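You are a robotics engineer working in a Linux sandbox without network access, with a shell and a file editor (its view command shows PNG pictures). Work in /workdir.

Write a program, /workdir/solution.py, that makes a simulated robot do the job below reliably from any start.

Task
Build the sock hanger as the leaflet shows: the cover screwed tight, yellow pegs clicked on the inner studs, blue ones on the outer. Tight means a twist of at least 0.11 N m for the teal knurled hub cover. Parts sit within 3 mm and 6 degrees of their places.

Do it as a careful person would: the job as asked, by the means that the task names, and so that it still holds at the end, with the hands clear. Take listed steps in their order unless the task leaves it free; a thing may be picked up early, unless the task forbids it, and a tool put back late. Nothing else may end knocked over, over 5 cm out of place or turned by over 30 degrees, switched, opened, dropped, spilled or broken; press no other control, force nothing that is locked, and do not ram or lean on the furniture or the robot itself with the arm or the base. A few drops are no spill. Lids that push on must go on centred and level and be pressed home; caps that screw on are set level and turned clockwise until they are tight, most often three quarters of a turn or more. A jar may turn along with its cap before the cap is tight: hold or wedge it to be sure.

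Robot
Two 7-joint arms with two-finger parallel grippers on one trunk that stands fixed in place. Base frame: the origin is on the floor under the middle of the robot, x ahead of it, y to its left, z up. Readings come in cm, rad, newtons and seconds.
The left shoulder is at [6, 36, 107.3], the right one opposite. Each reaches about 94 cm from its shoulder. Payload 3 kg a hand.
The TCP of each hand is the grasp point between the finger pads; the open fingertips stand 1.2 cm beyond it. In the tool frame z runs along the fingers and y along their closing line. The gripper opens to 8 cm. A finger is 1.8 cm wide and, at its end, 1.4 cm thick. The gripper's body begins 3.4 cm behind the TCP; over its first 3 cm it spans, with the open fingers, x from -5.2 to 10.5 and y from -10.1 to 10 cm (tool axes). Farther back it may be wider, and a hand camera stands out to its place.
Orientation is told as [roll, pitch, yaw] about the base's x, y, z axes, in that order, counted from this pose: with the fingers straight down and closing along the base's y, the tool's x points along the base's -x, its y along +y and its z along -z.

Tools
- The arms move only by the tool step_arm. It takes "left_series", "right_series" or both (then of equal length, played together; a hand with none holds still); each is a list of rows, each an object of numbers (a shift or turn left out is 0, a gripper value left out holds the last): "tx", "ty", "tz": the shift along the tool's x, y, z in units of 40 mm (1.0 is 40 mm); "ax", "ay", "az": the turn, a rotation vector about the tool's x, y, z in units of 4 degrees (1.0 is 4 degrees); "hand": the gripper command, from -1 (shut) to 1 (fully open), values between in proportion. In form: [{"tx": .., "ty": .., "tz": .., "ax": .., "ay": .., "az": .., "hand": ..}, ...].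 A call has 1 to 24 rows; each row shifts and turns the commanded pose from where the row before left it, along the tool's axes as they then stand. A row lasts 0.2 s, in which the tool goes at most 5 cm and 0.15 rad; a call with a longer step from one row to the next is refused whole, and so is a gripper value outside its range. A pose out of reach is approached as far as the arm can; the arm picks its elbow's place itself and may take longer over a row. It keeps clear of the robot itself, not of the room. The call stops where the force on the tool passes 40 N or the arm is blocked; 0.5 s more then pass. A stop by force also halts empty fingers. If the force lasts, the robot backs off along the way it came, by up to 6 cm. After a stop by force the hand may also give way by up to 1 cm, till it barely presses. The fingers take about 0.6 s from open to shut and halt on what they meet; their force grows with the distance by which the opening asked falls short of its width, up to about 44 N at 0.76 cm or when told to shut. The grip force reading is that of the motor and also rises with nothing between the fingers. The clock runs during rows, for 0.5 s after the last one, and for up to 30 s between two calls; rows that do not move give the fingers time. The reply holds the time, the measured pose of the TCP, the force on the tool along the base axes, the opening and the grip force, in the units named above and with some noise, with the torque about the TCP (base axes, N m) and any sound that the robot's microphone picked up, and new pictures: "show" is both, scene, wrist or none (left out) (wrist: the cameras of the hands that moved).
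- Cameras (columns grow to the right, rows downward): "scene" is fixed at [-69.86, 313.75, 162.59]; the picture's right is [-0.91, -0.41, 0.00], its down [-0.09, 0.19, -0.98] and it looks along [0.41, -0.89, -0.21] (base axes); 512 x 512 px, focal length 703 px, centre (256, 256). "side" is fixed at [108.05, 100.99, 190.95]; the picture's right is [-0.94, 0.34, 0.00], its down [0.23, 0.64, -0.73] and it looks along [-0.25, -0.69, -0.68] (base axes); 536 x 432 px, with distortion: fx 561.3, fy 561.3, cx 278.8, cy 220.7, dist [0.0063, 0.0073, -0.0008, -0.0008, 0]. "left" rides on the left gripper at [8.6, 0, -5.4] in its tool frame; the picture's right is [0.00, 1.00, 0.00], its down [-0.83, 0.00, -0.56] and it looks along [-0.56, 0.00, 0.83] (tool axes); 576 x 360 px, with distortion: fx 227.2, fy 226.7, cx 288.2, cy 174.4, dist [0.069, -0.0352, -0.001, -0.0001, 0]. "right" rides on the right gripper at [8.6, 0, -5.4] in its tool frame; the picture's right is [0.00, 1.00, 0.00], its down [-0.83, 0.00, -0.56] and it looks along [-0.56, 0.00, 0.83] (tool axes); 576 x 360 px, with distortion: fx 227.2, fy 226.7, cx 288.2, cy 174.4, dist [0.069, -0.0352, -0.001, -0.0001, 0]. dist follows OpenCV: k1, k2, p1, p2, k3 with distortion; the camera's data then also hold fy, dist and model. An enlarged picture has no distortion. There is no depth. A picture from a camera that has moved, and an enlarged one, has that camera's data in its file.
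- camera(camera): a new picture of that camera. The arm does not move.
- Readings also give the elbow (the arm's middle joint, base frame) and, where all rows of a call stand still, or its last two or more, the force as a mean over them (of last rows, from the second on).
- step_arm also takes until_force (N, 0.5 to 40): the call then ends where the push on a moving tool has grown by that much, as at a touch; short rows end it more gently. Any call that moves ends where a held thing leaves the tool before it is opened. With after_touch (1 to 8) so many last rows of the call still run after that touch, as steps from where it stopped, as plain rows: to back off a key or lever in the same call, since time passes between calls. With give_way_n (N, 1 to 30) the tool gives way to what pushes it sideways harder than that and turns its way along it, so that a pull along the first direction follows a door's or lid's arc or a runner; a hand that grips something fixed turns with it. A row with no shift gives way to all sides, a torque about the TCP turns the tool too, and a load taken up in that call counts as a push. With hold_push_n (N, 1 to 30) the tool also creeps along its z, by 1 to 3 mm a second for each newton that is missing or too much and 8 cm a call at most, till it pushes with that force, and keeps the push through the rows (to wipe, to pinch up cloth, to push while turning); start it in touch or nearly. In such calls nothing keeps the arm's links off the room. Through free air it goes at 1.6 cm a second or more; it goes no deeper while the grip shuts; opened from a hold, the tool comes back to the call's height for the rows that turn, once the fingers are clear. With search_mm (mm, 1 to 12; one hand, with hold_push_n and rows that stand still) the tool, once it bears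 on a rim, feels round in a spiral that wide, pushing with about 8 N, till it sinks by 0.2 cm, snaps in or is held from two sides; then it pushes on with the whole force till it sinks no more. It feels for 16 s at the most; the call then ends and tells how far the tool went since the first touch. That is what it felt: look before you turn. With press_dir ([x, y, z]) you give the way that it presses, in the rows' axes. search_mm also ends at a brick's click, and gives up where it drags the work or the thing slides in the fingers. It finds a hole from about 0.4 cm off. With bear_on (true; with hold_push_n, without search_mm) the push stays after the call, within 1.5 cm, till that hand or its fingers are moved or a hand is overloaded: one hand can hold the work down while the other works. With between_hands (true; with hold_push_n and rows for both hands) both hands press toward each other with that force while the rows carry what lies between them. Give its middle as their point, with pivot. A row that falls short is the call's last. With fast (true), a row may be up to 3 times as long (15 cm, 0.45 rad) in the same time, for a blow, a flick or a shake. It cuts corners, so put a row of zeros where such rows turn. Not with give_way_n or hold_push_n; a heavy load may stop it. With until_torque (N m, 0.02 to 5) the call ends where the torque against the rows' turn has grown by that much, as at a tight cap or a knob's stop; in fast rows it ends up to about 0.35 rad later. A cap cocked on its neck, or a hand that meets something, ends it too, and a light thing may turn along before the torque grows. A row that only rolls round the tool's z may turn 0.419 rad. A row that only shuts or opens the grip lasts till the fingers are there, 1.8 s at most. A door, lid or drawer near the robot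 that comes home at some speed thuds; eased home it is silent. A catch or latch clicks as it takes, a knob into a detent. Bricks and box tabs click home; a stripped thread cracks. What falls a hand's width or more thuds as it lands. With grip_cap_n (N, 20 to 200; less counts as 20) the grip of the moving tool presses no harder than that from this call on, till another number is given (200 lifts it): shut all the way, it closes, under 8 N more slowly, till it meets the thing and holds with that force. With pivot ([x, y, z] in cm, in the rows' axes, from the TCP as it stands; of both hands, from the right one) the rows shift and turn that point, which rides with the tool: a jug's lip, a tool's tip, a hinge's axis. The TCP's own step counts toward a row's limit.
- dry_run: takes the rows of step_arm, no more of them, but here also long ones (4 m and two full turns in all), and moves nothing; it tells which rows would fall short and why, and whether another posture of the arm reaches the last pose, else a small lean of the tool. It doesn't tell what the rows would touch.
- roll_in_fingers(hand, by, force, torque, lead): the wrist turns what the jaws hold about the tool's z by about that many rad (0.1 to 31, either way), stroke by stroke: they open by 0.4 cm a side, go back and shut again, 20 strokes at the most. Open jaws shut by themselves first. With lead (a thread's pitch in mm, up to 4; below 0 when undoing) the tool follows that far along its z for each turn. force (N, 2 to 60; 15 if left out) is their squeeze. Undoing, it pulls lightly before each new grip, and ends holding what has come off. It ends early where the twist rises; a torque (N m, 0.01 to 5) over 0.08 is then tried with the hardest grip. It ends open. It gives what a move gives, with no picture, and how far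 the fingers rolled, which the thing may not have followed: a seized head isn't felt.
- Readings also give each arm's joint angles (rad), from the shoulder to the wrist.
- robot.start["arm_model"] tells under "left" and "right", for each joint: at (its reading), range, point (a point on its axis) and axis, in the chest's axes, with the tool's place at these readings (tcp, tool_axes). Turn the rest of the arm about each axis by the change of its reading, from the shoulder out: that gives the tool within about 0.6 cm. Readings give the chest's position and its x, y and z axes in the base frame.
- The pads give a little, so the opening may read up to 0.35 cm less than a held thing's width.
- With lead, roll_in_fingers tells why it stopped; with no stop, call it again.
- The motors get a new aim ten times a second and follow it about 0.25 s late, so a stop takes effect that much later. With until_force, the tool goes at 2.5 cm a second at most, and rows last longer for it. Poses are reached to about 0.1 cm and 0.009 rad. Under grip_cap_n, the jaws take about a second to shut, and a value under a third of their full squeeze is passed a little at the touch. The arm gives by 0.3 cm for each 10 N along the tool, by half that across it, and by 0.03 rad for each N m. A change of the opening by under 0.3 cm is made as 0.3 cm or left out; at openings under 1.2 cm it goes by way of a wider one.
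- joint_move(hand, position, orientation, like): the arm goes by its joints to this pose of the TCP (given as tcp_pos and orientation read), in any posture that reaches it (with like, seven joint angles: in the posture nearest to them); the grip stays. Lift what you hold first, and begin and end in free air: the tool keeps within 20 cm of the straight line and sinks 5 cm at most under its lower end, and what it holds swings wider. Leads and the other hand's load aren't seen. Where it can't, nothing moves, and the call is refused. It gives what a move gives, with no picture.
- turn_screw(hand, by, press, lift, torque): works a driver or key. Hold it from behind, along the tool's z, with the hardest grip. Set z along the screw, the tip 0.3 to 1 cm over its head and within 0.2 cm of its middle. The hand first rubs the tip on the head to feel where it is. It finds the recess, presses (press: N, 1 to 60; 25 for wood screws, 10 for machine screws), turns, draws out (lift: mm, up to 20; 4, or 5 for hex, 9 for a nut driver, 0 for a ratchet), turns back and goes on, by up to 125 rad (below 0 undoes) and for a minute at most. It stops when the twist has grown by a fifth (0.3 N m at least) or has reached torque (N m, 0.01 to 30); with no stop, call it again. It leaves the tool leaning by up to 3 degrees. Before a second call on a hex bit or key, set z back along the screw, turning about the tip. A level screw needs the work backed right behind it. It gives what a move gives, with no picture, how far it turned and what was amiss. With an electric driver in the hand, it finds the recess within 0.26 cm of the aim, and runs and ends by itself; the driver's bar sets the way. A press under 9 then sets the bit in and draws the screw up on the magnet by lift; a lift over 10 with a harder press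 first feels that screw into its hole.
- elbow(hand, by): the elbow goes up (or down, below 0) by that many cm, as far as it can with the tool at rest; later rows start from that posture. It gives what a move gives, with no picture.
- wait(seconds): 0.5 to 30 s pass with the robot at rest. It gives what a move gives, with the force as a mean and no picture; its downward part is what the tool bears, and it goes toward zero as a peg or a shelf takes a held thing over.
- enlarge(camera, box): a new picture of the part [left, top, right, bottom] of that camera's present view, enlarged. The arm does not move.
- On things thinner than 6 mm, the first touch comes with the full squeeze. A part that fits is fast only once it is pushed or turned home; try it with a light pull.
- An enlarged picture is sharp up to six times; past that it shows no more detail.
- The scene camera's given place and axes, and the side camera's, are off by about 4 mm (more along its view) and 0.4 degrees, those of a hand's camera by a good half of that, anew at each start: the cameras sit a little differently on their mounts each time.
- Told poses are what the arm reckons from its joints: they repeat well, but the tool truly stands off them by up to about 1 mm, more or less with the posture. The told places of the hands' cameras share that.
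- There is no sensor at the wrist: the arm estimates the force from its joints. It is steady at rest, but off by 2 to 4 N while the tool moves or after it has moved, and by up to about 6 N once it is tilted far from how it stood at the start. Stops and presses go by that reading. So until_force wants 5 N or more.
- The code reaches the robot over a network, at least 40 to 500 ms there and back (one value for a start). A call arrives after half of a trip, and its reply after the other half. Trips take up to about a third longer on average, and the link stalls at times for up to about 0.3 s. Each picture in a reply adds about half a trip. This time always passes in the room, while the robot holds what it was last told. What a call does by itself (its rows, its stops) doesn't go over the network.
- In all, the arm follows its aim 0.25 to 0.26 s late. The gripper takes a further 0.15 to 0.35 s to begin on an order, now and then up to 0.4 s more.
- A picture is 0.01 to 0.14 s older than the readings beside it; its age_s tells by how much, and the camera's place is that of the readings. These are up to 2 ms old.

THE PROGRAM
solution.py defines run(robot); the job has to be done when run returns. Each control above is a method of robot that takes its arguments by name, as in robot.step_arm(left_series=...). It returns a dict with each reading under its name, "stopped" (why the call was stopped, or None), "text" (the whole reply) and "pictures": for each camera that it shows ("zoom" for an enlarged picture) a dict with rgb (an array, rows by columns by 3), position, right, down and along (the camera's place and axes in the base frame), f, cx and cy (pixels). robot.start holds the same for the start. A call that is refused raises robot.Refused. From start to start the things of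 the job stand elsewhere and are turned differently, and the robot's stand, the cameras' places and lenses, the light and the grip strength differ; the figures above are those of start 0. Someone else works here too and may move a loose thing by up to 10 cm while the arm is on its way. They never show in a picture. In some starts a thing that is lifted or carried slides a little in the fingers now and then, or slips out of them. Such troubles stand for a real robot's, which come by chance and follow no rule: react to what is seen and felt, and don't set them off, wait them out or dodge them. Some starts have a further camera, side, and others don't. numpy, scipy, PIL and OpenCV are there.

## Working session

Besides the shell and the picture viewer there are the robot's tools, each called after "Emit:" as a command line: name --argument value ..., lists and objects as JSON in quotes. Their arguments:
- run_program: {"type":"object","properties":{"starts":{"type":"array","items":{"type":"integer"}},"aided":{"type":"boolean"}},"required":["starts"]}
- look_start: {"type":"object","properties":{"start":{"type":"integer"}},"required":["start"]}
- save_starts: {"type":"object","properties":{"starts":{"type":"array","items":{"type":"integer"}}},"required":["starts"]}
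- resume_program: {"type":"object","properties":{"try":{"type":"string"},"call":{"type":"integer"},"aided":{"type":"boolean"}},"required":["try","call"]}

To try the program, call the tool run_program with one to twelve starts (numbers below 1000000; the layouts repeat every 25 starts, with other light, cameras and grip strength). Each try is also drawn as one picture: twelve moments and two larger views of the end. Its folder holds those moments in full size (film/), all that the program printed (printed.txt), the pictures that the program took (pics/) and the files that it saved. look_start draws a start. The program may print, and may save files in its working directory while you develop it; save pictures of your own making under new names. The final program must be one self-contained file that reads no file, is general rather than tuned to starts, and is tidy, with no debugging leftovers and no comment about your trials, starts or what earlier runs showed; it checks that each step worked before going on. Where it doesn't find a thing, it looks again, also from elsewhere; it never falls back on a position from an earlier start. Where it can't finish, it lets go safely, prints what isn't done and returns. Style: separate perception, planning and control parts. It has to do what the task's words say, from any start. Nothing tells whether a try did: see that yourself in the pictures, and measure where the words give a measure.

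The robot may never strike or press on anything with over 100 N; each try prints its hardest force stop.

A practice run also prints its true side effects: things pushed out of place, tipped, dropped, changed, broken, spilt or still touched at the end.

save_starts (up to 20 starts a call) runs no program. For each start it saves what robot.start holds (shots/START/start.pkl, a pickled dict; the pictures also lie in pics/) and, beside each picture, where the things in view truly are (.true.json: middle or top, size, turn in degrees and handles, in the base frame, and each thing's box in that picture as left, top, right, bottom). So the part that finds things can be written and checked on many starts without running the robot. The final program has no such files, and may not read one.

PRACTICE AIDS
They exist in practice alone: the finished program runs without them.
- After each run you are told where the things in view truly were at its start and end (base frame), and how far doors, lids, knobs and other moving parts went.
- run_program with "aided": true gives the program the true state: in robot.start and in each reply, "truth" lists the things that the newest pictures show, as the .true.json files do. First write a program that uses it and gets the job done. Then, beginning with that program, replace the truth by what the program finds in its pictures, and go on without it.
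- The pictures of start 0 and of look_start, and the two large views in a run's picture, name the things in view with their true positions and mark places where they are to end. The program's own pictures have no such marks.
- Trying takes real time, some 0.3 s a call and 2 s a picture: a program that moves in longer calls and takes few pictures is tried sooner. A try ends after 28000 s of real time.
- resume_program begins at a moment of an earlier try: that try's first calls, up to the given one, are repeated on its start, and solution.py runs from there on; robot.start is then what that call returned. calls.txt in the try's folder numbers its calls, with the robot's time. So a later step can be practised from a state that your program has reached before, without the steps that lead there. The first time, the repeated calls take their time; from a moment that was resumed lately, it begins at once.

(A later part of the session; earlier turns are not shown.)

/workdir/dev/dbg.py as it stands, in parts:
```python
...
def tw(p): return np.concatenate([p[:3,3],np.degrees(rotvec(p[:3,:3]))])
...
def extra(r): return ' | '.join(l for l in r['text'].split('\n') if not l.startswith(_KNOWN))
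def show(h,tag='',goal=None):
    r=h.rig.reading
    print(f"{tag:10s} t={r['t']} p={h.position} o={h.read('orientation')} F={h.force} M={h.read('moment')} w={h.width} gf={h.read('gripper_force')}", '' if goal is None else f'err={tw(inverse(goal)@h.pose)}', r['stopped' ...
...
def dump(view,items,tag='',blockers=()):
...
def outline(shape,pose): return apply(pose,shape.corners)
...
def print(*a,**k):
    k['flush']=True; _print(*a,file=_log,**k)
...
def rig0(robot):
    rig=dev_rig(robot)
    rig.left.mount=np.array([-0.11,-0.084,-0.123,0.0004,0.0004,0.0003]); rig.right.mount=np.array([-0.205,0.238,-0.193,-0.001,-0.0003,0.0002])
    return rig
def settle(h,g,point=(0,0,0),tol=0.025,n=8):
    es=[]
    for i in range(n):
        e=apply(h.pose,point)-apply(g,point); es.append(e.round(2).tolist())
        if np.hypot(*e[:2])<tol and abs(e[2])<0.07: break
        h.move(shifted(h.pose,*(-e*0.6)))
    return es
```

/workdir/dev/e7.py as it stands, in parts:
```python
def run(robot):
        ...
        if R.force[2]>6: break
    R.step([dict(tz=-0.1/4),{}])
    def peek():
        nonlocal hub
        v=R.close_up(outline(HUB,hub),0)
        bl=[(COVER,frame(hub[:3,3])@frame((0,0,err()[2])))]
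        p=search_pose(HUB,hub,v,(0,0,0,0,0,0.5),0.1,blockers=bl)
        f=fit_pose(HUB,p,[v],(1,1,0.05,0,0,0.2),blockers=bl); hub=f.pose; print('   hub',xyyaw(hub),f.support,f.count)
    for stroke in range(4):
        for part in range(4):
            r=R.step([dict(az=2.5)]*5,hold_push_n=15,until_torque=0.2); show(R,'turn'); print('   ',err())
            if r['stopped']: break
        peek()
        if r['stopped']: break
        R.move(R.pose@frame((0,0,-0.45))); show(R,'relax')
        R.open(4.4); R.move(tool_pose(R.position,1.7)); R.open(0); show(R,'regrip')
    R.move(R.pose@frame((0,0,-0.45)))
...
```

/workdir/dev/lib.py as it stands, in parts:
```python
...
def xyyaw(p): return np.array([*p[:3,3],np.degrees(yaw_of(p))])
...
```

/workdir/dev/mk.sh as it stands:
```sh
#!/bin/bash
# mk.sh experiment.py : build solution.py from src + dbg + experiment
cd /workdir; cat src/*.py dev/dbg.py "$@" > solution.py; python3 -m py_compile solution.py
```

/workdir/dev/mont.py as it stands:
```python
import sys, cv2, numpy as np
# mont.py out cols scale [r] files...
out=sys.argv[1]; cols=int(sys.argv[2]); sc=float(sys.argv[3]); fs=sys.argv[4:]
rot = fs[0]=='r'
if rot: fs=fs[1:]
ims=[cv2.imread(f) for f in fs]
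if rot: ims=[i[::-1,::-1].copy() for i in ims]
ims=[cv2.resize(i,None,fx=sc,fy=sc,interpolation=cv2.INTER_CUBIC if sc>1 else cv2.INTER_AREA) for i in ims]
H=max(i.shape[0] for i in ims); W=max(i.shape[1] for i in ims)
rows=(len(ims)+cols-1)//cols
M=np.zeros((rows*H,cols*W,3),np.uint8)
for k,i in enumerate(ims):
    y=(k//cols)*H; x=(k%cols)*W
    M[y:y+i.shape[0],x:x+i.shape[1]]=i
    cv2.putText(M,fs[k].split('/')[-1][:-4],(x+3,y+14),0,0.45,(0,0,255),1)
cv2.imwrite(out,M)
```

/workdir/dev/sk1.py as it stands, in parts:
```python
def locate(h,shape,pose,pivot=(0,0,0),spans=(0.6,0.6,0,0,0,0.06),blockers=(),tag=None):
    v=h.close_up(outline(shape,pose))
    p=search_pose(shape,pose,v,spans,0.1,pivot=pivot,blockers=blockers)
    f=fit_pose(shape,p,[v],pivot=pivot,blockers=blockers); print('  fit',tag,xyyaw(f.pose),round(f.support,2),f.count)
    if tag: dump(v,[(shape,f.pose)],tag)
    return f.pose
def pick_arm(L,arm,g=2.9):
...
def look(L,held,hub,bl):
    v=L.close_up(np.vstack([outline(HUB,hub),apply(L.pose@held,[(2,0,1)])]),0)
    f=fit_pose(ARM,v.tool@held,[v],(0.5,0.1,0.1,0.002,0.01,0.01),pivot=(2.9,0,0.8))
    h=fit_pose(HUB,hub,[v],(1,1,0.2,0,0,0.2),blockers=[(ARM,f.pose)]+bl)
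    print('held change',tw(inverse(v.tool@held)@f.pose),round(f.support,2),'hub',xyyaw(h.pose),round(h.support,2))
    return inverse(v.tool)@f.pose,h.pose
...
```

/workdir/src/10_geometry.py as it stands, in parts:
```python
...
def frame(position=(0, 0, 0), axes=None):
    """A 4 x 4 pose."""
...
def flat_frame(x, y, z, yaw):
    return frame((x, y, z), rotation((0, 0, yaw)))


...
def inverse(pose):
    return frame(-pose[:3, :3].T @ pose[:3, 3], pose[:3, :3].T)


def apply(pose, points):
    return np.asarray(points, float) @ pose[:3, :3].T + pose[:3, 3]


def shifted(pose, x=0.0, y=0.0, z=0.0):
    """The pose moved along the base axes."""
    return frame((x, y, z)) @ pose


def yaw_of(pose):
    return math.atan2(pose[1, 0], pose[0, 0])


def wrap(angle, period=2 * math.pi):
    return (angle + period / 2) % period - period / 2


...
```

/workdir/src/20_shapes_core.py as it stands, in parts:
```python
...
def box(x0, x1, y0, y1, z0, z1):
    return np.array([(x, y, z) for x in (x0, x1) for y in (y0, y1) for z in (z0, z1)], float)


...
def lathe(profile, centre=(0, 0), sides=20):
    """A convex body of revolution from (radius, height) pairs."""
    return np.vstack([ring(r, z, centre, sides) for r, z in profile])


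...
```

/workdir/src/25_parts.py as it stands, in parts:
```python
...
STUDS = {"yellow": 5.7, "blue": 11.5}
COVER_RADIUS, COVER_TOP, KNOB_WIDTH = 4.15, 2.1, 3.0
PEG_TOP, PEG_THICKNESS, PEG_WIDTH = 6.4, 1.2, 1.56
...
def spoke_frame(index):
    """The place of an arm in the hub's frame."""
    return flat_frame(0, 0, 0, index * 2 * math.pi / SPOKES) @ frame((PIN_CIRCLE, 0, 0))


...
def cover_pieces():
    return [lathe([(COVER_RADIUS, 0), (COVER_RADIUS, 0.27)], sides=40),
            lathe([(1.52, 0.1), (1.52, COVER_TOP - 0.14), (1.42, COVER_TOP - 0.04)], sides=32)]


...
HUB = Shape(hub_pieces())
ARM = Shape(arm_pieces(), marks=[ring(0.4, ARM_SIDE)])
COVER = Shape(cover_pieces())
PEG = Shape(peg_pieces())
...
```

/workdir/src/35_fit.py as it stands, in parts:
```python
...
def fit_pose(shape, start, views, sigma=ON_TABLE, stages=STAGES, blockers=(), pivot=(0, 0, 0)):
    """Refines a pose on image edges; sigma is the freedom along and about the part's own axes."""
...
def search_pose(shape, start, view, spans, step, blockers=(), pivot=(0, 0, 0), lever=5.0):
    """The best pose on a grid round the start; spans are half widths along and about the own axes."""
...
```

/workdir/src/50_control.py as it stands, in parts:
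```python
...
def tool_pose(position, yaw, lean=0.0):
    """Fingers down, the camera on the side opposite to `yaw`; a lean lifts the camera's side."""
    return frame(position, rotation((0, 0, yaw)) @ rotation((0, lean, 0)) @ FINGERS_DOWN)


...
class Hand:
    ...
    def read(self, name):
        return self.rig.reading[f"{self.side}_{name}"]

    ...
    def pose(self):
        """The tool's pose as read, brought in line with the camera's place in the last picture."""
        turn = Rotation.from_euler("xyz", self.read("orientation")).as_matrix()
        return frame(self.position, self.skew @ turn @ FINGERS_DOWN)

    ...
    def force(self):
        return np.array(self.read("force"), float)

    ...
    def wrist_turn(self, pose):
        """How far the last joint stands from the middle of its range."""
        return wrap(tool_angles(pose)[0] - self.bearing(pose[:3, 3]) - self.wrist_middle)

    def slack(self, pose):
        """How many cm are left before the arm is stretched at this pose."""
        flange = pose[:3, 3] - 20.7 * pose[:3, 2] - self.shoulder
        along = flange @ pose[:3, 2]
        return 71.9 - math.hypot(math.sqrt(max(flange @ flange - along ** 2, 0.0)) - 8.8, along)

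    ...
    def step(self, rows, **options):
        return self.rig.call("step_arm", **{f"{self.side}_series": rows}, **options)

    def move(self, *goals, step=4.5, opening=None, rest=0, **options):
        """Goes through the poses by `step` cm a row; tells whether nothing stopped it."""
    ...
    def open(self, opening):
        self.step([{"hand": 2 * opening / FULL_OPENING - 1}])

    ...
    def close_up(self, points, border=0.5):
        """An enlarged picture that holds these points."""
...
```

View /workdir/m0.png

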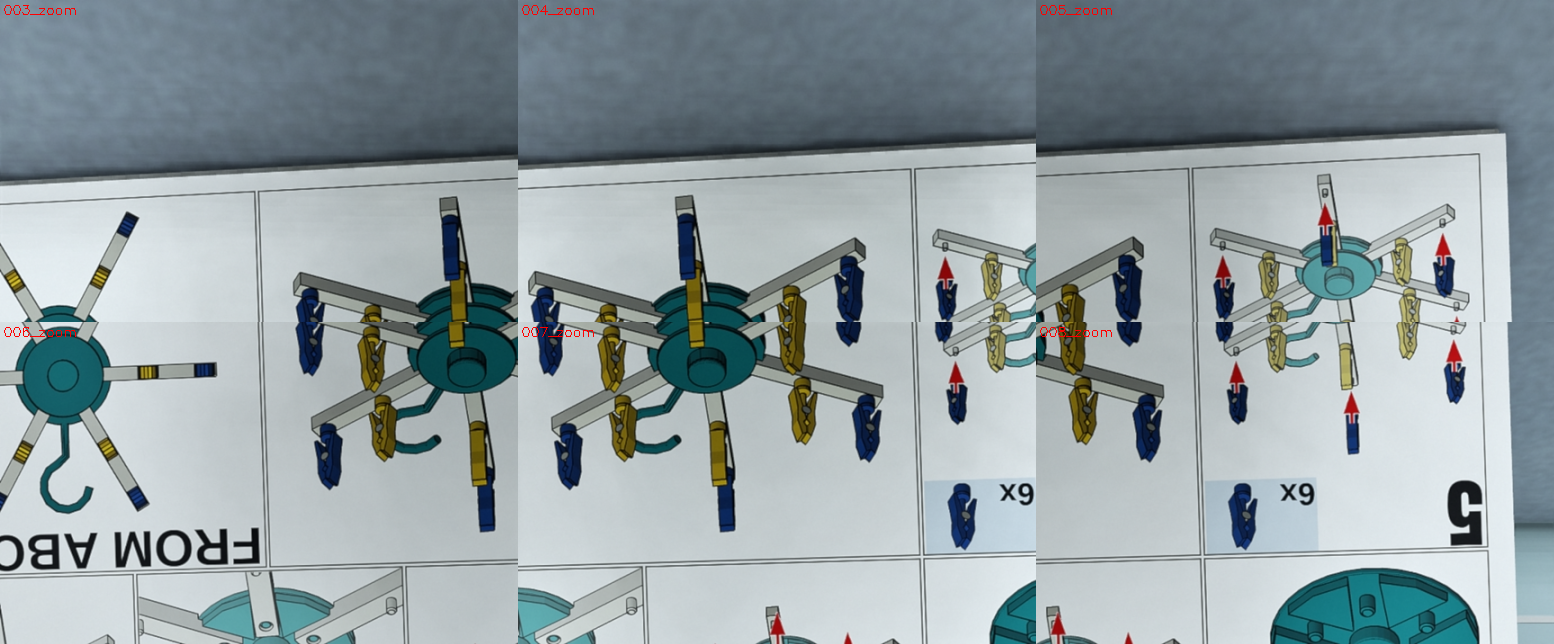

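View /workdir/m1.png

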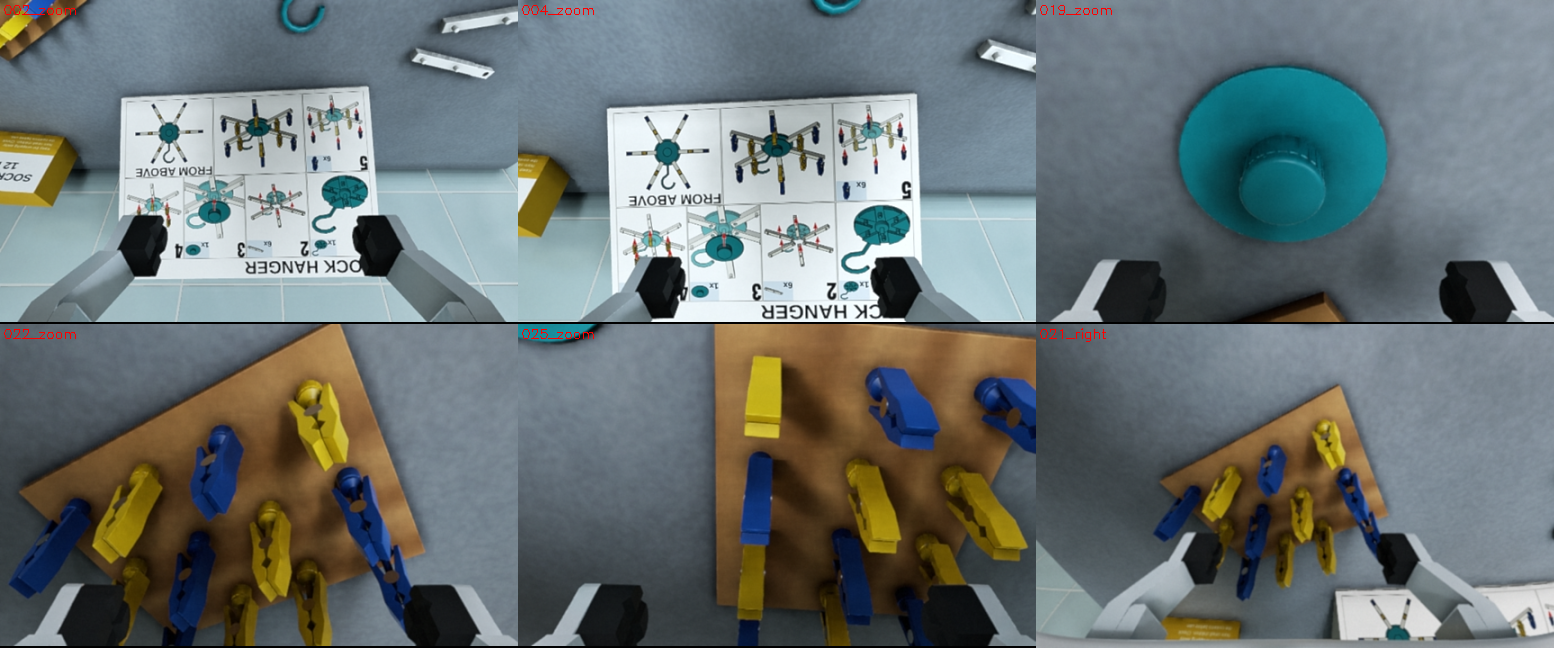

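```bash
cd /workdir; python3 - <<'E'
s=open('src/25_parts.py').read()
s=s.replace("COVER_RADIUS, COVER_TOP, KNOB_WIDTH = 4.15, 2.1, 3.0","COVER_RADIUS, COVER_TOP, KNOB_WIDTH = 4.19, 2.1, 3.15")
s=s.replace("lathe([(1.52, 0.1), (1.52, COVER_TOP - 0.14), (1.42, COVER_TOP - 0.04)], sides=32)","lathe([(1.59, 0.1), (1.59, COVER_TOP - 0.17), (1.45, COVER_TOP - 0.04)], sides=32)")
open('src/25_parts.py','w').write(s)
s=open('dev/e7.py').read()
i=s.index("    for stroke in range(4):")
s=s[:i]+'''    R.open(4.4); R.move(tool_pose(R.position,4.0)); R.open(0); show(R,'regrip')
    for stroke in range(7):
        for part in range(5):
            r=R.step([dict(az=3.0)]*5,hold_push_n=15,until_torque=0.3); show(R,'turn')
            if r['stopped']: break
        R.move(R.pose@frame((0,0,-0.03*R.force[2]))); show(R,'relax')
        R.open(4.4); peek()
        if r['stopped']: break
        R.move(tool_pose(R.position,4.0)); R.open(0); show(R,'regrip')
    R.open(4.4); R.move(shifted(R.pose,z=5),step=2)
    v=R.close_up(outline(HUB,hub)); dump(v,[],'after')
'''
open('dev/e7.py','w').write(s)
E
dev/mk.sh dev/sk1.py dev/e7.py
```

```text
(no output)
```

Emit:
resume_program --try "006_start0" --call 37

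```text
start 0: the program ran to its end; ended at 249 s after 100 calls; force stops 0; side effects: none; picture: runs/015_start0/film.png
truly, at the start (base frame, cm): teal hanger hub middle [77.4, 3.6, 75.3], turned -72.0 degrees; white hanger arm middle [62.2, 22.3, 75.1], turned -91.0 degrees; white hanger arm middle [66.2, 24.1, 75.1], turned -82.0 degrees; white hanger arm middle [71.2, 25.5, 75.1], turned -82.0 degrees; white hanger arm middle [75.8, 24.6, 75.1], turned -97.0 degrees; white hanger arm middle [91.2, 29.2, 75.1], turned -103.0 degrees; white hanger arm middle [84.0, 30.8, 75.1], turned -79.0 degrees; teal knurled hub cover middle [59.2, -28.6, 75.0], turned -84.0 degrees; yellow hanger peg middle [70.8, -27.6, 78.0], turned -62.0 degrees; yellow hanger peg middle [82.7, -38.3, 78.0], turned -62.0 degrees; yellow hanger peg middle [75.5, -36.4, 78.0], turned -62.0 degrees; yellow hanger peg middle [78.0, -29.5, 78.0], turned -62.0 degrees; yellow hanger peg middle [82.8, -26.9, 78.0], turned -62.0 degrees; yellow hanger peg middle [85.2, -31.3, 78.0], turned -62.0 degrees; blue hanger peg middle [73.1, -32.0, 78.0], turned -62.0 degrees; blue hanger peg middle [77.8, -40.9, 78.0], turned -62.0 degrees
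truly, at the end (base frame, cm): teal hanger hub middle [63.6, 5.4, 75.3], turned 32.0 degrees; white hanger arm middle [62.0, 22.7, 75.1], turned -94.0 degrees; white hanger arm middle [66.2, 24.1, 75.1], turned -82.0 degrees; white hanger arm middle [71.2, 25.5, 75.1], turned -82.0 degrees; white hanger arm middle [75.8, 24.6, 75.1], turned -97.0 degrees; white hanger arm middle [91.2, 29.2, 75.1], turned -103.0 degrees; white hanger arm middle [84.0, 30.8, 75.1], turned -79.0 degrees; teal knurled hub cover middle [66.1, 1.5, 77.0], turned 18.0 degrees; yellow hanger peg middle [70.8, -27.6, 78.0], turned -62.0 degrees; yellow hanger peg middle [82.7, -38.3, 78.0], turned -62.0 degrees; yellow hanger peg middle [75.5, -36.4, 78.0], turned -62.0 degrees; yellow hanger peg middle [78.0, -29.5, 78.0], turned -62.0 degrees; yellow hanger peg middle [82.8, -26.9, 78.0], turned -62.0 degrees; yellow hanger peg middle [85.2, -31.3, 78.0], turned -62.0 degrees; blue hanger peg middle [73.1, -32.0, 78.0], turned -62.0 degrees; blue hanger peg middle [77.8, -40.9, 78.0], turned -62.0 degrees
```

```bash
cd /workdir; cut -c1-150 runs/015_start0/log.txt; python3 dev/mont.py m0.png 3 0.6 runs/015_start0/ov*.jpg; ls runs/015_start0/pics
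```

```text
  fit cover [ 59.136 -28.532  73.996  -2.686] 0.85 557
shut       t=69.1 p=[ 59.12  -28.537  75.804] o=[-0.003, 0.0, 1.7] F=[-0.2  1.   1.7] M=[-0.17, -0.13, 0.02] w=3.11 gf=43.9 err=[ 0.003  0.016 -0.008 
over       t=72.9 p=[65.74   6.953 81.094] o=[0.0, 0.002, 1.698] F=[-1.4  1.   0.9] M=[-0.15, -0.23, 0.04] w=3.1 gf=43.1   
held change [-0.005 -0.1    0.074 -0.037  0.032  0.   ] 0.8 hub [ 65.576   1.998  74.034 -44.176] 0.87
[[-0.02, 0.09, -0.04], [0.02, -0.01, -0.01]]
[-0.017  0.002  2.622] [-0.9  2.2  0.9] [-0.22, -0.04, 0.11] 
[-0.003  0.016  2.352] [-0.4  1.3  0.5] [-0.21, -0.06, 0.11] 
[-0.003  0.002  2.132] [0.  1.4 1.2] [-0.26, -0.15, 0.12] 
[0.037 0.009 1.992] [-0.2  1.3  4.2] [-0.3, -0.18, 0.17] 
[0.054 0.068 2.012] [-1.7  0.5  8.9] [-0.32, -0.13, 0.16] 
regrip     t=89.1 p=[65.625  2.15  77.73 ] o=[0.0, 0.002, -2.276] F=[0.5 1.2 4.5] M=[-0.16, -0.07, 0.2] w=3.02 gf=44.3   
turn       t=90.8 p=[65.635  2.36  77.68 ] o=[-0.002, 0.005, 2.961] F=[-0.7  3.6 14.3] M=[-0.24, 0.06, 0.14] w=3.02 gf=44.0   
turn       t=92.5 p=[65.775  2.28  77.68 ] o=[-0.003, 0.002, 1.911] F=[ 1.6  2.9 13.7] M=[-0.22, 0.17, 0.16] w=3.02 gf=44.1   
turn       t=94.2 p=[65.955  2.09  77.65 ] o=[-0.002, -0.005, 0.862] F=[ 2.   0.2 15.1] M=[-0.37, -0.1, 0.07] w=3.02 gf=43.7   
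turn       t=95.9 p=[65.945  2.01  77.64 ] o=[0.0, -0.004, -0.182] F=[ 0.3 -2.6 14.5] M=[-0.25, 0.07, 0.08] w=3.02 gf=44.4   
turn       t=97.6 p=[65.795  2.03  77.58 ] o=[0.002, -0.004, -1.232] F=[-0.7 -1.9 12.9] M=[-0.21, 0.13, 0.04] w=3.02 gf=44.0   
relax      t=98.5 p=[65.705  2.05  77.61 ] o=[0.002, -0.004, -1.231] F=[ 0.8 -0.5  6.5] M=[-0.01, 0.12, 0.08] w=3.02 gf=43.9   
   hub [ 65.556   2.219  74.045 -51.847] 0.8709319829940796 403
regrip     t=111.3 p=[65.84   1.9   77.689] o=[0.0, 0.0, -2.283] F=[-0.7 -1.9  9.1] M=[0.06, -0.15, 0.13] w=3.02 gf=43.9   
turn       t=113.0 p=[65.77   2.08  77.649] o=[-0.002, 0.0, 2.958] F=[-2.   3.3 14.9] M=[-0.25, -0.27, 0.14] w=3.02 gf=43.8   
turn       t=114.7 p=[65.9    2.09  77.609] o=[0.0, -0.002, 1.908] F=[-0.2  4.  15.1] M=[-0.11, -0.16, 0.12] w=3.02 gf=43.5   
turn       t=116.4 p=[65.99   1.94  77.589] o=[0.0, -0.001, 0.857] F=[ 3.4  1.7 13.8] M=[-0.2, 0.01, 0.12] w=3.02 gf=43.7   
turn       t=118.0 p=[66.07   1.75  77.549] o=[0.002, -0.003, -0.192] F=[ 1.9 -0.7 16. ] M=[-0.33, 0.13, 0.17] w=3.02 gf=43.7   
turn       t=119.7 p=[65.92   1.86  77.519] o=[0.0, 0.0, -1.237] F=[-0.6 -4.2 14.6] M=[-0.14, 0.04, 0.08] w=3.02 gf=43.1   
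relax      t=120.7 p=[65.87   1.88  77.539] o=[0.002, 0.0, -1.237] F=[ 2.3 -0.2  7. ] M=[-0.24, 0.12, 0.2] w=3.02 gf=43.7   
   hub [ 65.807   2.169  74.046 -46.765] 0.7882955074310303 459
regrip     t=133.4 p=[65.97   1.769 77.69 ] o=[0.0, -0.002, -2.281] F=[ 0.6  0.9 12.7] M=[-0.23, -0.16, 0.13] w=3.02 gf=43.5   
turn       t=135.1 p=[65.94   1.909 77.67 ] o=[0.0, 0.0, 2.953] F=[-2.4  1.4 13.9] M=[-0.21, -0.11, 0.14] w=3.02 gf=44.0   
turn       t=136.8 p=[66.06   1.989 77.64 ] o=[0.0, 0.0, 1.909] F=[ 0.6  1.8 14.1] M=[-0.13, 0.05, 0.1] w=3.02 gf=43.9   
turn       t=138.6 p=[66.12   1.869 77.6  ] o=[-0.002, 0.0, 0.859] F=[ 0.2  1.9 15.2] M=[-0.14, -0.07, 0.19] w=3.02 gf=44.8   
turn       t=140.3 p=[66.16   1.709 77.57 ] o=[-0.002, 0.0, -0.187] F=[-0.1 -1.2 15. ] M=[-0.13, -0.17, 0.11] w=3.02 gf=43.5   
turn       t=141.9 p=[66.06   1.719 77.54 ] o=[-0.002, 0.0, -1.234] F=[-3.3 -2.6 16.9] M=[-0.08, -0.21, 0.14] w=3.02 gf=43.9   
relax      t=142.9 p=[65.99   1.689 77.54 ] o=[-0.002, 0.0, -1.232] F=[1.3 0.  8.3] M=[-0.05, -0.02, 0.15] w=3.02 gf=43.9   
   hub [ 65.924   1.899  74.051 -42.099] 0.7534660696983337 425
regrip     t=155.2 p=[65.975  1.691 77.716] o=[0.0, 0.0, -2.281] F=[-0.4 -0.1 12.4] M=[-0.11, -0.11, 0.13] w=3.02 gf=43.8   
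turn       t=156.9 p=[65.975  1.751 77.666] o=[0.0, 0.002, 2.953] F=[-0.5  1.6 14. ] M=[-0.19, 0.13, 0.21] w=3.02 gf=44.1   
turn       t=158.8 p=[66.025  1.741 77.636] o=[-0.002, -0.002, 1.908] F=[-1.1  2.1 13.6] M=[-0.25, -0.05, 0.18] w=3.02 gf=44.2   
turn       t=160.5 p=[66.115  1.741 77.616] o=[0.0, -0.002, 0.864] F=[ 0.5  2.4 14.9] M=[-0.24, 0.07, 0.12] w=3.02 gf=43.7   
turn       t=162.2 p=[66.145  1.631 77.576] o=[0.0, 0.0, -0.183] F=[ 0.5  0.5 13.3] M=[-0.24, -0.18, 0.24] w=3.02 gf=43.7   
turn       t=163.9 p=[66.095  1.601 77.546] o=[0.002, 0.0, -1.234] F=[-0.3 -1.2 14.2] M=[-0.37, 0.04, 0.05] w=3.02 gf=44.0   
relax      t=164.8 p=[66.045  1.601 77.536] o=[0.002, 0.0, -1.232] F=[2.2 2.  7.1] M=[-0.23, 0.0, 0.11] w=3.02 gf=43.9   
   hub [ 66.005   1.73   74.055 -37.81 ] 0.7796558141708374 445
regrip     t=177.4 p=[66.075  1.599 77.708] o=[0.0, 0.002, -2.281] F=[ 0.3  1.9 10. ] M=[-0.3, 0.01, 0.03] w=3.04 gf=43.7   
turn       t=179.1 p=[66.075  1.639 77.668] o=[0.0, 0.0, 2.957] F=[-0.9  3.  14.2] M=[-0.45, -0.08, 0.21] w=3.04 gf=43.6   
turn       t=180.8 p=[66.135  1.659 77.658] o=[0.0, 0.0, 1.911] F=[-0.8  2.  15.6] M=[-0.33, 0.03, 0.18] w=3.04 gf=43.9   
turn       t=182.5 p=[66.185  1.639 77.628] o=[0.0, 0.0, 0.859] F=[-1.1  1.9 14.4] M=[-0.28, -0.23, 0.1] w=3.04 gf=44.0   
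turn       t=184.2 p=[66.185  1.589 77.598] o=[0.0, 0.0, -0.187] F=[-1.   0.6 15.8] M=[-0.22, -0.18, 0.07] w=3.04 gf=43.8   
turn       t=185.9 p=[66.155  1.549 77.568] o=[-0.002, 0.0, -1.236] F=[-2.8 -0.8 15.6] M=[-0.16, -0.25, 0.2] w=3.04 gf=44.2   
relax      t=186.7 p=[66.145  1.539 77.558] o=[0.001, 0.0, -1.235] F=[1.3 2.  8.2] M=[-0.25, -0.14, 0.17] w=3.04 gf=44.5   
   hub [ 66.143   1.653  74.053 -35.044] 0.7804355025291443 464
regrip     t=199.6 p=[66.208  1.471 77.687] o=[0.0, -0.003, -2.29] F=[0.4 0.4 9.9] M=[-0.1, -0.01, 0.15] w=3.06 gf=44.3   
turn       t=201.3 p=[66.238  1.441 77.647] o=[0.0, 0.0, 2.946] F=[ 2.3  3.3 12.9] M=[-0.34, -0.11, 0.17] w=3.06 gf=44.1   
turn       t=203.0 p=[66.238  1.451 77.617] o=[0.002, 0.002, 1.904] F=[-1.6 -2.  14.6] M=[0.05, 0.04, 0.04] w=3.06 gf=44.5   
turn       t=204.7 p=[66.208  1.521 77.607] o=[0.0, 0.002, 0.852] F=[-1.5 -0.8 14.4] M=[-0.21, 0.05, 0.18] w=3.05 gf=44.1   
turn       t=206.3 p=[66.198  1.581 77.567] o=[0.002, 0.0, -0.193] F=[ 0.6  1.  15.2] M=[-0.19, 0.04, 0.17] w=3.05 gf=44.1   
turn       t=208.0 p=[66.248  1.631 77.547] o=[0.0, -0.002, -1.241] F=[ 1.4  3.  12.7] M=[-0.17, -0.01, 0.09] w=3.05 gf=44.4   
relax      t=208.9 p=[66.138  1.501 77.547] o=[0.0, -0.002, -1.239] F=[0.4 2.9 9.1] M=[-0.32, -0.05, -0.01] w=3.05 gf=44.3   
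   hub [ 66.177   1.502  74.051 -30.067] 0.7809085249900818 459
regrip     t=221.8 p=[66.097  1.576 77.698] o=[0.002, -0.002, -2.28] F=[-1.6  1.3 11.1] M=[-0.16, -0.1, -0.04] w=3.05 gf=44.2   
turn       t=224.7 p=[66.147  1.536 77.658] o=[0.0, -0.002, 2.953] F=[-1.5 -0.4 13. ] M=[-0.22, -0.13, 0.13] w=3.05 gf=43.7   
turn       t=226.4 p=[66.177  1.536 77.628] o=[0.0, 0.002, 1.906] F=[ 0.7  1.3 15.1] M=[0.06, 0.1, 0.12] w=3.05 gf=43.8   
turn       t=228.2 p=[66.167  1.556 77.608] o=[0.0, 0.002, 0.864] F=[-1.3  0.6 14. ] M=[-0.02, 0.19, 0.11] w=3.05 gf=43.0   
turn       t=229.8 p=[66.157  1.596 77.558] o=[0.0, -0.002, -0.188] F=[ 0.   2.5 14.4] M=[0.0, 0.08, 0.07] w=3.05 gf=43.5   
turn       t=231.5 p=[66.187  1.626 77.528] o=[0.0, -0.002, -1.232] F=[ 0.   1.2 14.4] M=[0.02, 0.0, 0.02] w=3.05 gf=44.1   
relax      t=232.4 p=[66.147  1.546 77.528] o=[0.0, -0.002, -1.237] F=[1.1 3.6 8.7] M=[-0.24, -0.11, 0.03] w=3.05 gf=43.5   
   hub [ 66.222   1.548  74.051 -28.621] 0.8170669078826904 462
regrip     t=245.1 p=[66.088  1.521 77.696] o=[0.0, 0.0, -2.278] F=[-0.7  1.5 12.5] M=[-0.21, -0.1, 0.09] w=3.05 gf=44.0   
049_left.json
049_left.png
050_right.json
050_right.png
053_zoom.json
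053_zoom.png
059_zoom.json
059_zoom.png
083_zoom.json
083_zoom.png
097_zoom.json
097_zoom.png
111_zoom.json
111_zoom.png
124_zoom.json
124_zoom.png
137_zoom.json
137_zoom.png
150_zoom.json
150_zoom.png
163_zoom.json
163_zoom.png
170_zoom.json
170_zoom.png
```

View /workdir/m0.png

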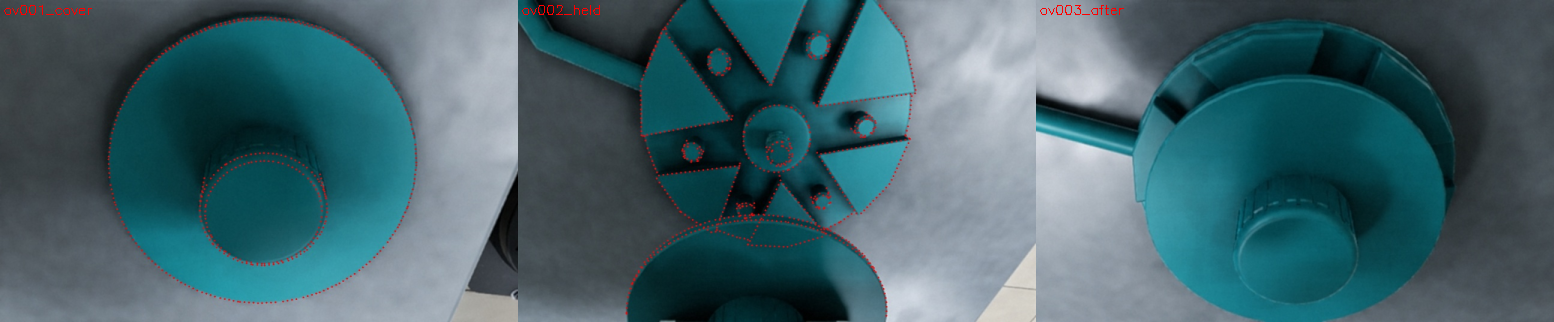

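```bash
cd /workdir; python3 - <<'E'
s=open('dev/e7.py').read()
i=s.index("    R.open(4.4); R.move(tool_pose(R.position,4.0)); R.open(0); show(R,'regrip')\n    for stroke")
s=s[:i]+'''    def regrip():
        nonlocal hub
        R.move(R.pose@frame((0,0,-0.03*R.force[2]))); p=R.position; R.open(4.4); R.move(shifted(R.pose,z=1.0)); R.move(tool_pose(p+(0,0,1.0),4.0))
        v=R.close_up(outline(HUB,hub),0)
        c=fit_pose(COVER,frame((*p[:2],p[2]-1.8)),[v],(0.3,0.3,0.4,0.01,0.01,0))
        bl=[(COVER,c.pose)]
        q=search_pose(HUB,hub,v,(0,0,0,0,0,0.5),0.1,blockers=bl)
        f=fit_pose(HUB,q,[v],(1,1,0.05,0,0,0.2),blockers=bl); hub=f.pose; print('   hub',xyyaw(hub),f.support,f.count,'cover',xyyaw(c.pose),c.support)
        R.move(tool_pose(c.pose[:3,3]+(0,0,2.0),4.0)); R.open(0); show(R,'regrip')
    for stroke in range(6):
        regrip()
        for part in range(5):
            r=R.step([dict(az=3.0)]*5,hold_push_n=15,until_torque=0.35); show(R,'turn')
            if r['stopped']: break
        if r['stopped']: break
    regrip()
    R.open(4.4); R.move(shifted(R.pose,z=5),step=2)
    v=R.close_up(outline(HUB,hub)); dump(v,[],'after')
'''
open('dev/e7.py','w').write(s)
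E
dev/mk.sh dev/sk1.py dev/e7.py
```

```text
(no output)
```

Emit:
resume_program --try "006_start0" --call 37

```text
start 0: the program ran to its end; ended at 242 s after 105 calls; force stops 0; side effects: none; picture: runs/016_start0/film.png
truly, at the start (base frame, cm): teal hanger hub middle [77.4, 3.6, 75.3], turned -72.0 degrees; white hanger arm middle [62.2, 22.3, 75.1], turned -91.0 degrees; white hanger arm middle [66.2, 24.1, 75.1], turned -82.0 degrees; white hanger arm middle [71.2, 25.5, 75.1], turned -82.0 degrees; white hanger arm middle [75.8, 24.6, 75.1], turned -97.0 degrees; white hanger arm middle [91.2, 29.2, 75.1], turned -103.0 degrees; white hanger arm middle [84.0, 30.8, 75.1], turned -79.0 degrees; teal knurled hub cover middle [59.2, -28.6, 75.0], turned -84.0 degrees; yellow hanger peg middle [70.8, -27.6, 78.0], turned -62.0 degrees; yellow hanger peg middle [82.7, -38.3, 78.0], turned -62.0 degrees; yellow hanger peg middle [75.5, -36.4, 78.0], turned -62.0 degrees; yellow hanger peg middle [78.0, -29.5, 78.0], turned -62.0 degrees; yellow hanger peg middle [82.8, -26.9, 78.0], turned -62.0 degrees; yellow hanger peg middle [85.2, -31.3, 78.0], turned -62.0 degrees; blue hanger peg middle [73.1, -32.0, 78.0], turned -62.0 degrees; blue hanger peg middle [77.8, -40.9, 78.0], turned -62.0 degrees
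truly, at the end (base frame, cm): teal hanger hub middle [71.3, 1.8, 75.3], turned -102.0 degrees; white hanger arm middle [62.5, 23.4, 75.1], turned -86.0 degrees; white hanger arm middle [66.2, 24.1, 75.1], turned -82.0 degrees; white hanger arm middle [71.2, 25.5, 75.1], turned -82.0 degrees; white hanger arm middle [75.8, 24.6, 75.1], turned -97.0 degrees; white hanger arm middle [91.2, 29.2, 75.1], turned -103.0 degrees; white hanger arm middle [84.0, 30.8, 75.1], turned -79.0 degrees; teal knurled hub cover middle [66.8, 2.7, 76.4], turned -81.0 degrees; yellow hanger peg middle [70.8, -27.6, 78.0], turned -62.0 degrees; yellow hanger peg middle [82.7, -38.3, 78.0], turned -62.0 degrees; yellow hanger peg middle [75.5, -36.4, 78.0], turned -62.0 degrees; yellow hanger peg middle [78.0, -29.5, 78.0], turned -62.0 degrees; yellow hanger peg middle [82.8, -26.9, 78.0], turned -62.0 degrees; yellow hanger peg middle [85.2, -31.3, 78.0], turned -62.0 degrees; blue hanger peg middle [73.1, -32.0, 78.0], turned -62.0 degrees; blue hanger peg middle [77.8, -40.9, 78.0], turned -62.0 degrees
```

```bash
cd /workdir; cut -c1-230 runs/016_start0/log.txt | tail -n +10
```

```text
[0.107 0.027 2.012] [-0.7  0.3  8.3] [-0.18, 0.0, 0.18] 
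   hub [ 65.729   2.097  74.02  -43.921] 0.8563491702079773 400 cover [65.714  2.088 76.003  0.   ] 0.8750162720680237
regrip     t=92.6 p=[65.744  2.119 78.015] o=[0.002, -0.002, -2.29] F=[-0.8  0.1  0.5] M=[-0.07, -0.05, 0.18] w=3.1 gf=44.2   
turn       t=94.3 p=[65.884  2.129 77.955] o=[0.0, 0.005, 2.949] F=[-0.6  0.3 12.1] M=[-0.32, -0.05, 0.1] w=3.1 gf=44.3   
turn       t=96.0 p=[65.924  2.149 77.925] o=[-0.002, 0.002, 1.901] F=[ 0.2  0.  14. ] M=[-0.23, 0.13, 0.04] w=3.1 gf=44.5   
turn       t=97.6 p=[65.874  2.209 77.885] o=[-0.002, -0.003, 0.857] F=[-2.2 -1.2 14.2] M=[-0.17, -0.2, 0.09] w=3.1 gf=44.0   
turn       t=99.3 p=[65.884  2.279 77.875] o=[0.0, -0.004, -0.192] F=[-1.7  0.2 13.8] M=[-0.18, 0.03, 0.04] w=3.1 gf=44.1   
turn       t=101.0 p=[65.934  2.339 77.845] o=[0.003, -0.002, -1.239] F=[ 0.1  1.2 13.3] M=[-0.23, -0.06, 0.14] w=3.1 gf=43.8   
   hub [ 65.892   2.256  74.002 -45.366] 0.8435207605361938 409 cover [65.915  2.241 75.832  0.   ] 0.8703565001487732
regrip     t=116.5 p=[65.914  2.188 77.735] o=[-0.003, 0.0, -2.281] F=[0.6 1.  1.8] M=[-0.09, 0.02, 0.24] w=3.05 gf=44.0   
turn       t=118.3 p=[66.024  2.368 77.675] o=[-0.004, 0.0, 2.955] F=[-2.5  0.6 12.7] M=[-0.07, -0.26, 0.17] w=3.05 gf=44.0   
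turn       t=120.0 p=[66.044  2.378 77.645] o=[-0.004, -0.005, 1.907] F=[-1.1 -0.2 14.6] M=[-0.01, -0.21, 0.11] w=3.05 gf=44.1   
turn       t=121.8 p=[66.074  2.378 77.615] o=[-0.002, -0.004, 0.857] F=[-1.8  0.1 13.9] M=[-0.1, -0.18, 0.28] w=3.05 gf=43.9   
turn       t=123.4 p=[66.094  2.378 77.575] o=[0.002, -0.007, -0.19] F=[-1.7  0.6 16.1] M=[-0.26, -0.03, 0.17] w=3.05 gf=43.9   
turn       t=125.1 p=[66.114  2.388 77.555] o=[0.003, 0.005, -1.234] F=[-1.2  0.  14.6] M=[-0.27, -0.02, 0.21] w=3.05 gf=43.8   
   hub [ 66.053   2.379  74.019 -46.293] 0.8617299199104309 393 cover [66.04   2.378 75.694 -0.   ] 0.9016095399856567
regrip     t=140.7 p=[66.046  2.409 77.674] o=[-0.004, -0.002, -2.285] F=[0.  1.2 1.9] M=[-0.13, -0.12, 0.19] w=3.07 gf=43.9   
turn       t=142.4 p=[66.156  2.409 77.634] o=[-0.003, 0.004, 2.951] F=[-2.  -0.8 13.1] M=[-0.17, 0.14, 0.16] w=3.07 gf=43.7   
turn       t=144.0 p=[66.206  2.429 77.594] o=[-0.005, -0.004, 1.904] F=[ 2.   0.4 13. ] M=[-0.38, 0.23, 0.15] w=3.07 gf=43.8   
turn       t=145.7 p=[66.156  2.459 77.564] o=[-0.003, -0.007, 0.862] F=[-1.1 -1.9 13.4] M=[-0.07, -0.06, 0.07] w=3.07 gf=43.7   
turn       t=147.4 p=[66.156  2.549 77.534] o=[0.003, -0.006, -0.185] F=[-0.2  0.9 14.3] M=[-0.18, -0.02, 0.08] w=3.07 gf=43.8   
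turn       t=149.2 p=[66.206  2.599 77.504] o=[0.005, 0.005, -1.232] F=[-1.2  0.7 14.6] M=[-0.12, -0.02, 0.1] w=3.07 gf=43.6   
   hub [ 66.125   2.505  74.032 -47.839] 0.8449074029922485 432 cover [66.113  2.495 75.526 -0.   ] 0.8895516395568848
regrip     t=164.8 p=[66.149  2.519 77.508] o=[0.0, -0.004, -2.283] F=[0.  0.9 2.3] M=[-0.2, -0.02, 0.19] w=3.1 gf=43.8   
turn       t=166.5 p=[66.249  2.549 77.468] o=[0.0, 0.002, 2.948] F=[-3.  -1.9 13.7] M=[-0.26, 0.09, 0.23] w=3.1 gf=44.1   
turn       t=168.2 p=[66.259  2.539 77.438] o=[-0.003, 0.002, 1.902] F=[ 0.1  0.8 12.5] M=[-0.26, 0.18, 0.09] w=3.1 gf=44.2   
turn       t=169.8 p=[66.309  2.609 77.378] o=[-0.002, -0.005, 0.859] F=[-1.2 -0.7 14.1] M=[-0.15, -0.11, 0.18] w=3.1 gf=43.8   
turn       t=171.5 p=[66.389  2.649 77.378] o=[0.004, -0.003, -0.185] F=[ 0.3  1.  14. ] M=[-0.1, -0.09, 0.24] w=3.1 gf=44.0   
turn       t=173.2 p=[66.359  2.649 77.378] o=[0.007, -0.002, -1.234] F=[-0.1 -0.4 13.6] M=[-0.27, -0.06, 0.22] w=3.1 gf=44.0   
   hub [ 66.331   2.603  74.034 -43.012] 0.8558241128921509 422 cover [66.316  2.587 75.409 -0.   ] 0.878705620765686
regrip     t=188.8 p=[66.326  2.661 77.387] o=[-0.005, 0.0, -2.284] F=[0.  1.1 1.8] M=[-0.16, -0.16, 0.08] w=3.05 gf=44.3   
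turn       t=190.9 p=[66.536  2.741 77.407] o=[-0.005, 0.003, 2.96] F=[ 1.4  1.6 15.9] M=[-0.27, 0.11, 0.14] w=3.05 gf=43.7   
turn       t=192.6 p=[66.536  2.771 77.417] o=[-0.007, -0.005, 1.909] F=[ 1.7  1.  13.4] M=[-0.33, 0.05, 0.32] w=3.05 gf=44.3   
turn       t=194.3 p=[66.496  2.821 77.417] o=[-0.005, -0.012, 0.861] F=[ 2.5  1.9 14.3] M=[-0.17, 0.08, 0.13] w=3.05 gf=44.1   
turn       t=196.4 p=[66.586  2.751 77.407] o=[0.009, -0.009, -0.183] F=[ 1.5  2.3 15.3] M=[-0.44, -0.14, 0.22] w=3.05 gf=44.5   
turn       t=198.2 p=[66.546  2.831 77.377] o=[0.007, 0.007, -1.228] F=[ 0.9  0.1 16.1] M=[-0.12, 0.2, 0.37] w=3.05 gf=43.8   
   hub [ 66.529   2.744  74.027 -42.457] 0.8547027707099915 413 cover [66.511  2.733 75.401 -0.   ] 0.8833815455436707
regrip     t=213.8 p=[66.572  2.727 77.386] o=[-0.007, 0.002, -2.288] F=[-0.3  2.   1.6] M=[-0.27, -0.02, 0.16] w=3.07 gf=43.9   
turn       t=215.9 p=[66.722  2.857 77.376] o=[-0.007, 0.004, 2.952] F=[ 1.4  0.8 16.6] M=[-0.19, -0.12, 0.27] w=3.07 gf=43.7   
turn       t=217.7 p=[66.752  2.897 77.376] o=[-0.009, -0.003, 1.908] F=[ 0.5  2.8 13.2] M=[-0.33, -0.06, 0.25] w=3.07 gf=43.7   
turn       t=219.4 p=[66.752  2.907 77.376] o=[-0.005, -0.013, 0.861] F=[-0.9  0.9 15.5] M=[-0.3, -0.29, 0.23] w=3.07 gf=44.1   
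turn       t=221.1 p=[66.812  2.857 77.376] o=[0.003, -0.009, -0.192] F=[ 3.2  0.6 14.1] M=[-0.37, -0.03, 0.08] w=3.08 gf=44.2   
turn       t=223.6 p=[66.782  2.907 77.376] o=[0.007, 0.006, -1.234] F=[ 0.   0.2 17. ] M=[-0.25, 0.12, 0.36] w=3.08 gf=43.6   
   hub [ 66.72    2.809  74.026 -41.792] 0.8605493903160095 418 cover [66.711  2.802 75.434 -0.   ] 0.8979977965354919
regrip     t=239.1 p=[66.723  2.76  77.432] o=[0.002, -0.002, -2.286] F=[-0.7  1.7  2.1] M=[-0.29, 0.0, 0.13] w=3.1 gf=43.4   
```

```bash
cd /workdir
cat > dev/e8.py <<'E'
def put_arm(L,hub,arm,k,done):
    held=pick_arm(L,arm)
    def goal(z,dx=0,dy=0): return hub@spoke_frame(k)@frame((dx,dy,z))@inverse(held)
    def err(): return tw(inverse(hub@spoke_frame(k))@L.pose@held)
    L.move(goal(4),goal(1.3))
    for t in range(3):
        held,hub=look(L,held,hub,[(ARM,hub@spoke_frame(j)) for j in done])
        L.move(goal(1.1)); es=settle(L,goal(1.1),held[:3,3],tol=0.07,n=3)
        L.step([dict(tz=0.5/4),{}]); print('    after ',err(),L.force)
        if err()[2]<0.76: break
        L.step([dict(tz=-0.7/4),{}])
    L.move(goal(0.03),step=0.3,rest=2); L.open(2.3); L.move(shifted(L.pose,z=4),step=2)
def put_peg(R,peg,arm,x,wide,lean,gz=4.6):
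    yaw=yaw_of(peg)+(math.pi/2 if wide else 0)
    if wide and abs(wrap(yaw))>1.57: yaw+=math.pi
    if wide and lean: lean=-lean
    G=tool_pose(apply(peg,(0,0,gz)),yaw,lean); print('slack',R.slack(G),R.wrist_turn(G))
    R.move(shifted(R.pose,z=3),shifted(G,z=5),opening=2.8)
    peg=locate(R,PEG,peg,spans=(0.5,0.5,0,0,0,0.1),tag='peg')
    G=tool_pose(apply(peg,(0,0,gz)),yaw+wrap(yaw_of(peg)+(math.pi/2 if wide else 0)-yaw,math.pi),lean)
    R.move(shifted(G,z=2.5),G,step=1.5); R.open(0); show(R,'shut',G); held=inverse(R.pose)@peg
    for z in (0.3,0.8,1.5,4,8):
        R.move(shifted(G,z=z),step=2); show(R,'lift')
        if z==4:
            v=R.close_up(np.vstack([outline(PEG,R.pose@held),outline(PEG,peg)]))
            f=fit_pose(PEG,v.tool@held,[v],(0.15,0.15,0.15,0.03,0.03,0.03),pivot=(0,0,gz)); print('in hand',tw(inverse(v.tool@held)@f.pose),f.support); dump(v,[(PEG,f.pose)],'lifted')
    opts=[arm@flat_frame(x,0,1.4,a) for a in (0,math.pi)]
    seat=min(opts,key=lambda s:abs(R.wrist_turn(s@inverse(held))))
    def goal(z): return shifted(seat,z=z)@inverse(held)
    def err(): return tw(inverse(seat)@R.pose@held)
    R.move(goal(8),goal(2.2)); show(R,'over')
    for i in range(2):
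        v=R.close_up(np.vstack([outline(PEG,R.pose@held),apply(seat,box(-3,3,-1,1,-1.4,0))]))
        f=fit_pose(PEG,v.tool@held,[v],(0.15,0.15,0.15,0.03,0.03,0.03),pivot=(0,0,gz)); print('in hand',tw(inverse(v.tool@held)@f.pose),f.support)
        a=fit_pose(ARM,arm,[v],(0.3,0.3,0.03,0,0,0.05),blockers=[(PEG,f.pose)]); print('arm',tw(inverse(arm)@a.pose),a.support)
        dump(v,[(PEG,f.pose),(ARM,a.pose)],'over')
        held=inverse(v.tool)@f.pose; seat=a.pose@inverse(arm)@seat; arm=a.pose
        if i==0: R.move(goal(1.8))
    R.move(goal(1.2)); print(settle(R,goal(1.2),held[:3,3],tol=0.06,n=3))
    down=R.pose[:3,:3].T@(0,0,-0.15)/4
    for i in range(16):
        R.step([dict(tx=down[0],ty=down[1],tz=down[2]),{}]); print('  ',err(),R.force,R.width,extra(R.rig.reading))
        if R.force[2]>28: break
    R.move(shifted(R.pose,z=0.03*R.force[2]-0.03)); print('relax',err(),R.force)
    for i in range(2):
        R.step([dict(tx=-down[0],ty=-down[1],tz=-down[2]),{}]); print('  pull',err(),R.force,R.width,extra(R.rig.reading))
    R.move(goal(0)); R.open(2.8); R.move(shifted(R.pose,z=3.5),step=2)
    v=R.close_up(np.vstack([outline(PEG,seat),apply(seat,box(-3,3,-1,1,-1.4,0))]))
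    f=fit_pose(PEG,seat,[v],(0.3,0.3,0.3,0.05,0.05,0.1)); print('placed',tw(inverse(seat)@f.pose),f.support); dump(v,[(PEG,f.pose)],'placed')
    return arm
def run(robot):
    rig=rig0(robot); L,R=rig.left,rig.right
    hub=flat_frame(65.507,1.843,73.84,math.radians(-44.07))
    put_arm(L,hub,flat_frame(62.2,22.3,73.84,math.radians(-91))@frame((-5.9,0,0)),0,[])
    L.move(shifted(L.pose,z=8),tool_pose((50,40,98),-1.57))
    arm=flat_frame(65.6,2.0,74.02,math.radians(-44.1))@spoke_frame(0)
    R.move(tool_pose((60,-25,92),0))
    arm=put_peg(R,flat_frame(70.8,-27.6,74.8,math.radians(-62)),arm,5.7,True,0)
    arm=put_peg(R,flat_frame(73.1,-32.0,74.8,math.radians(-62)),arm,11.5,False,0)
E
dev/mk.sh dev/sk1.py dev/e8.py
```

```text
(no output)
```

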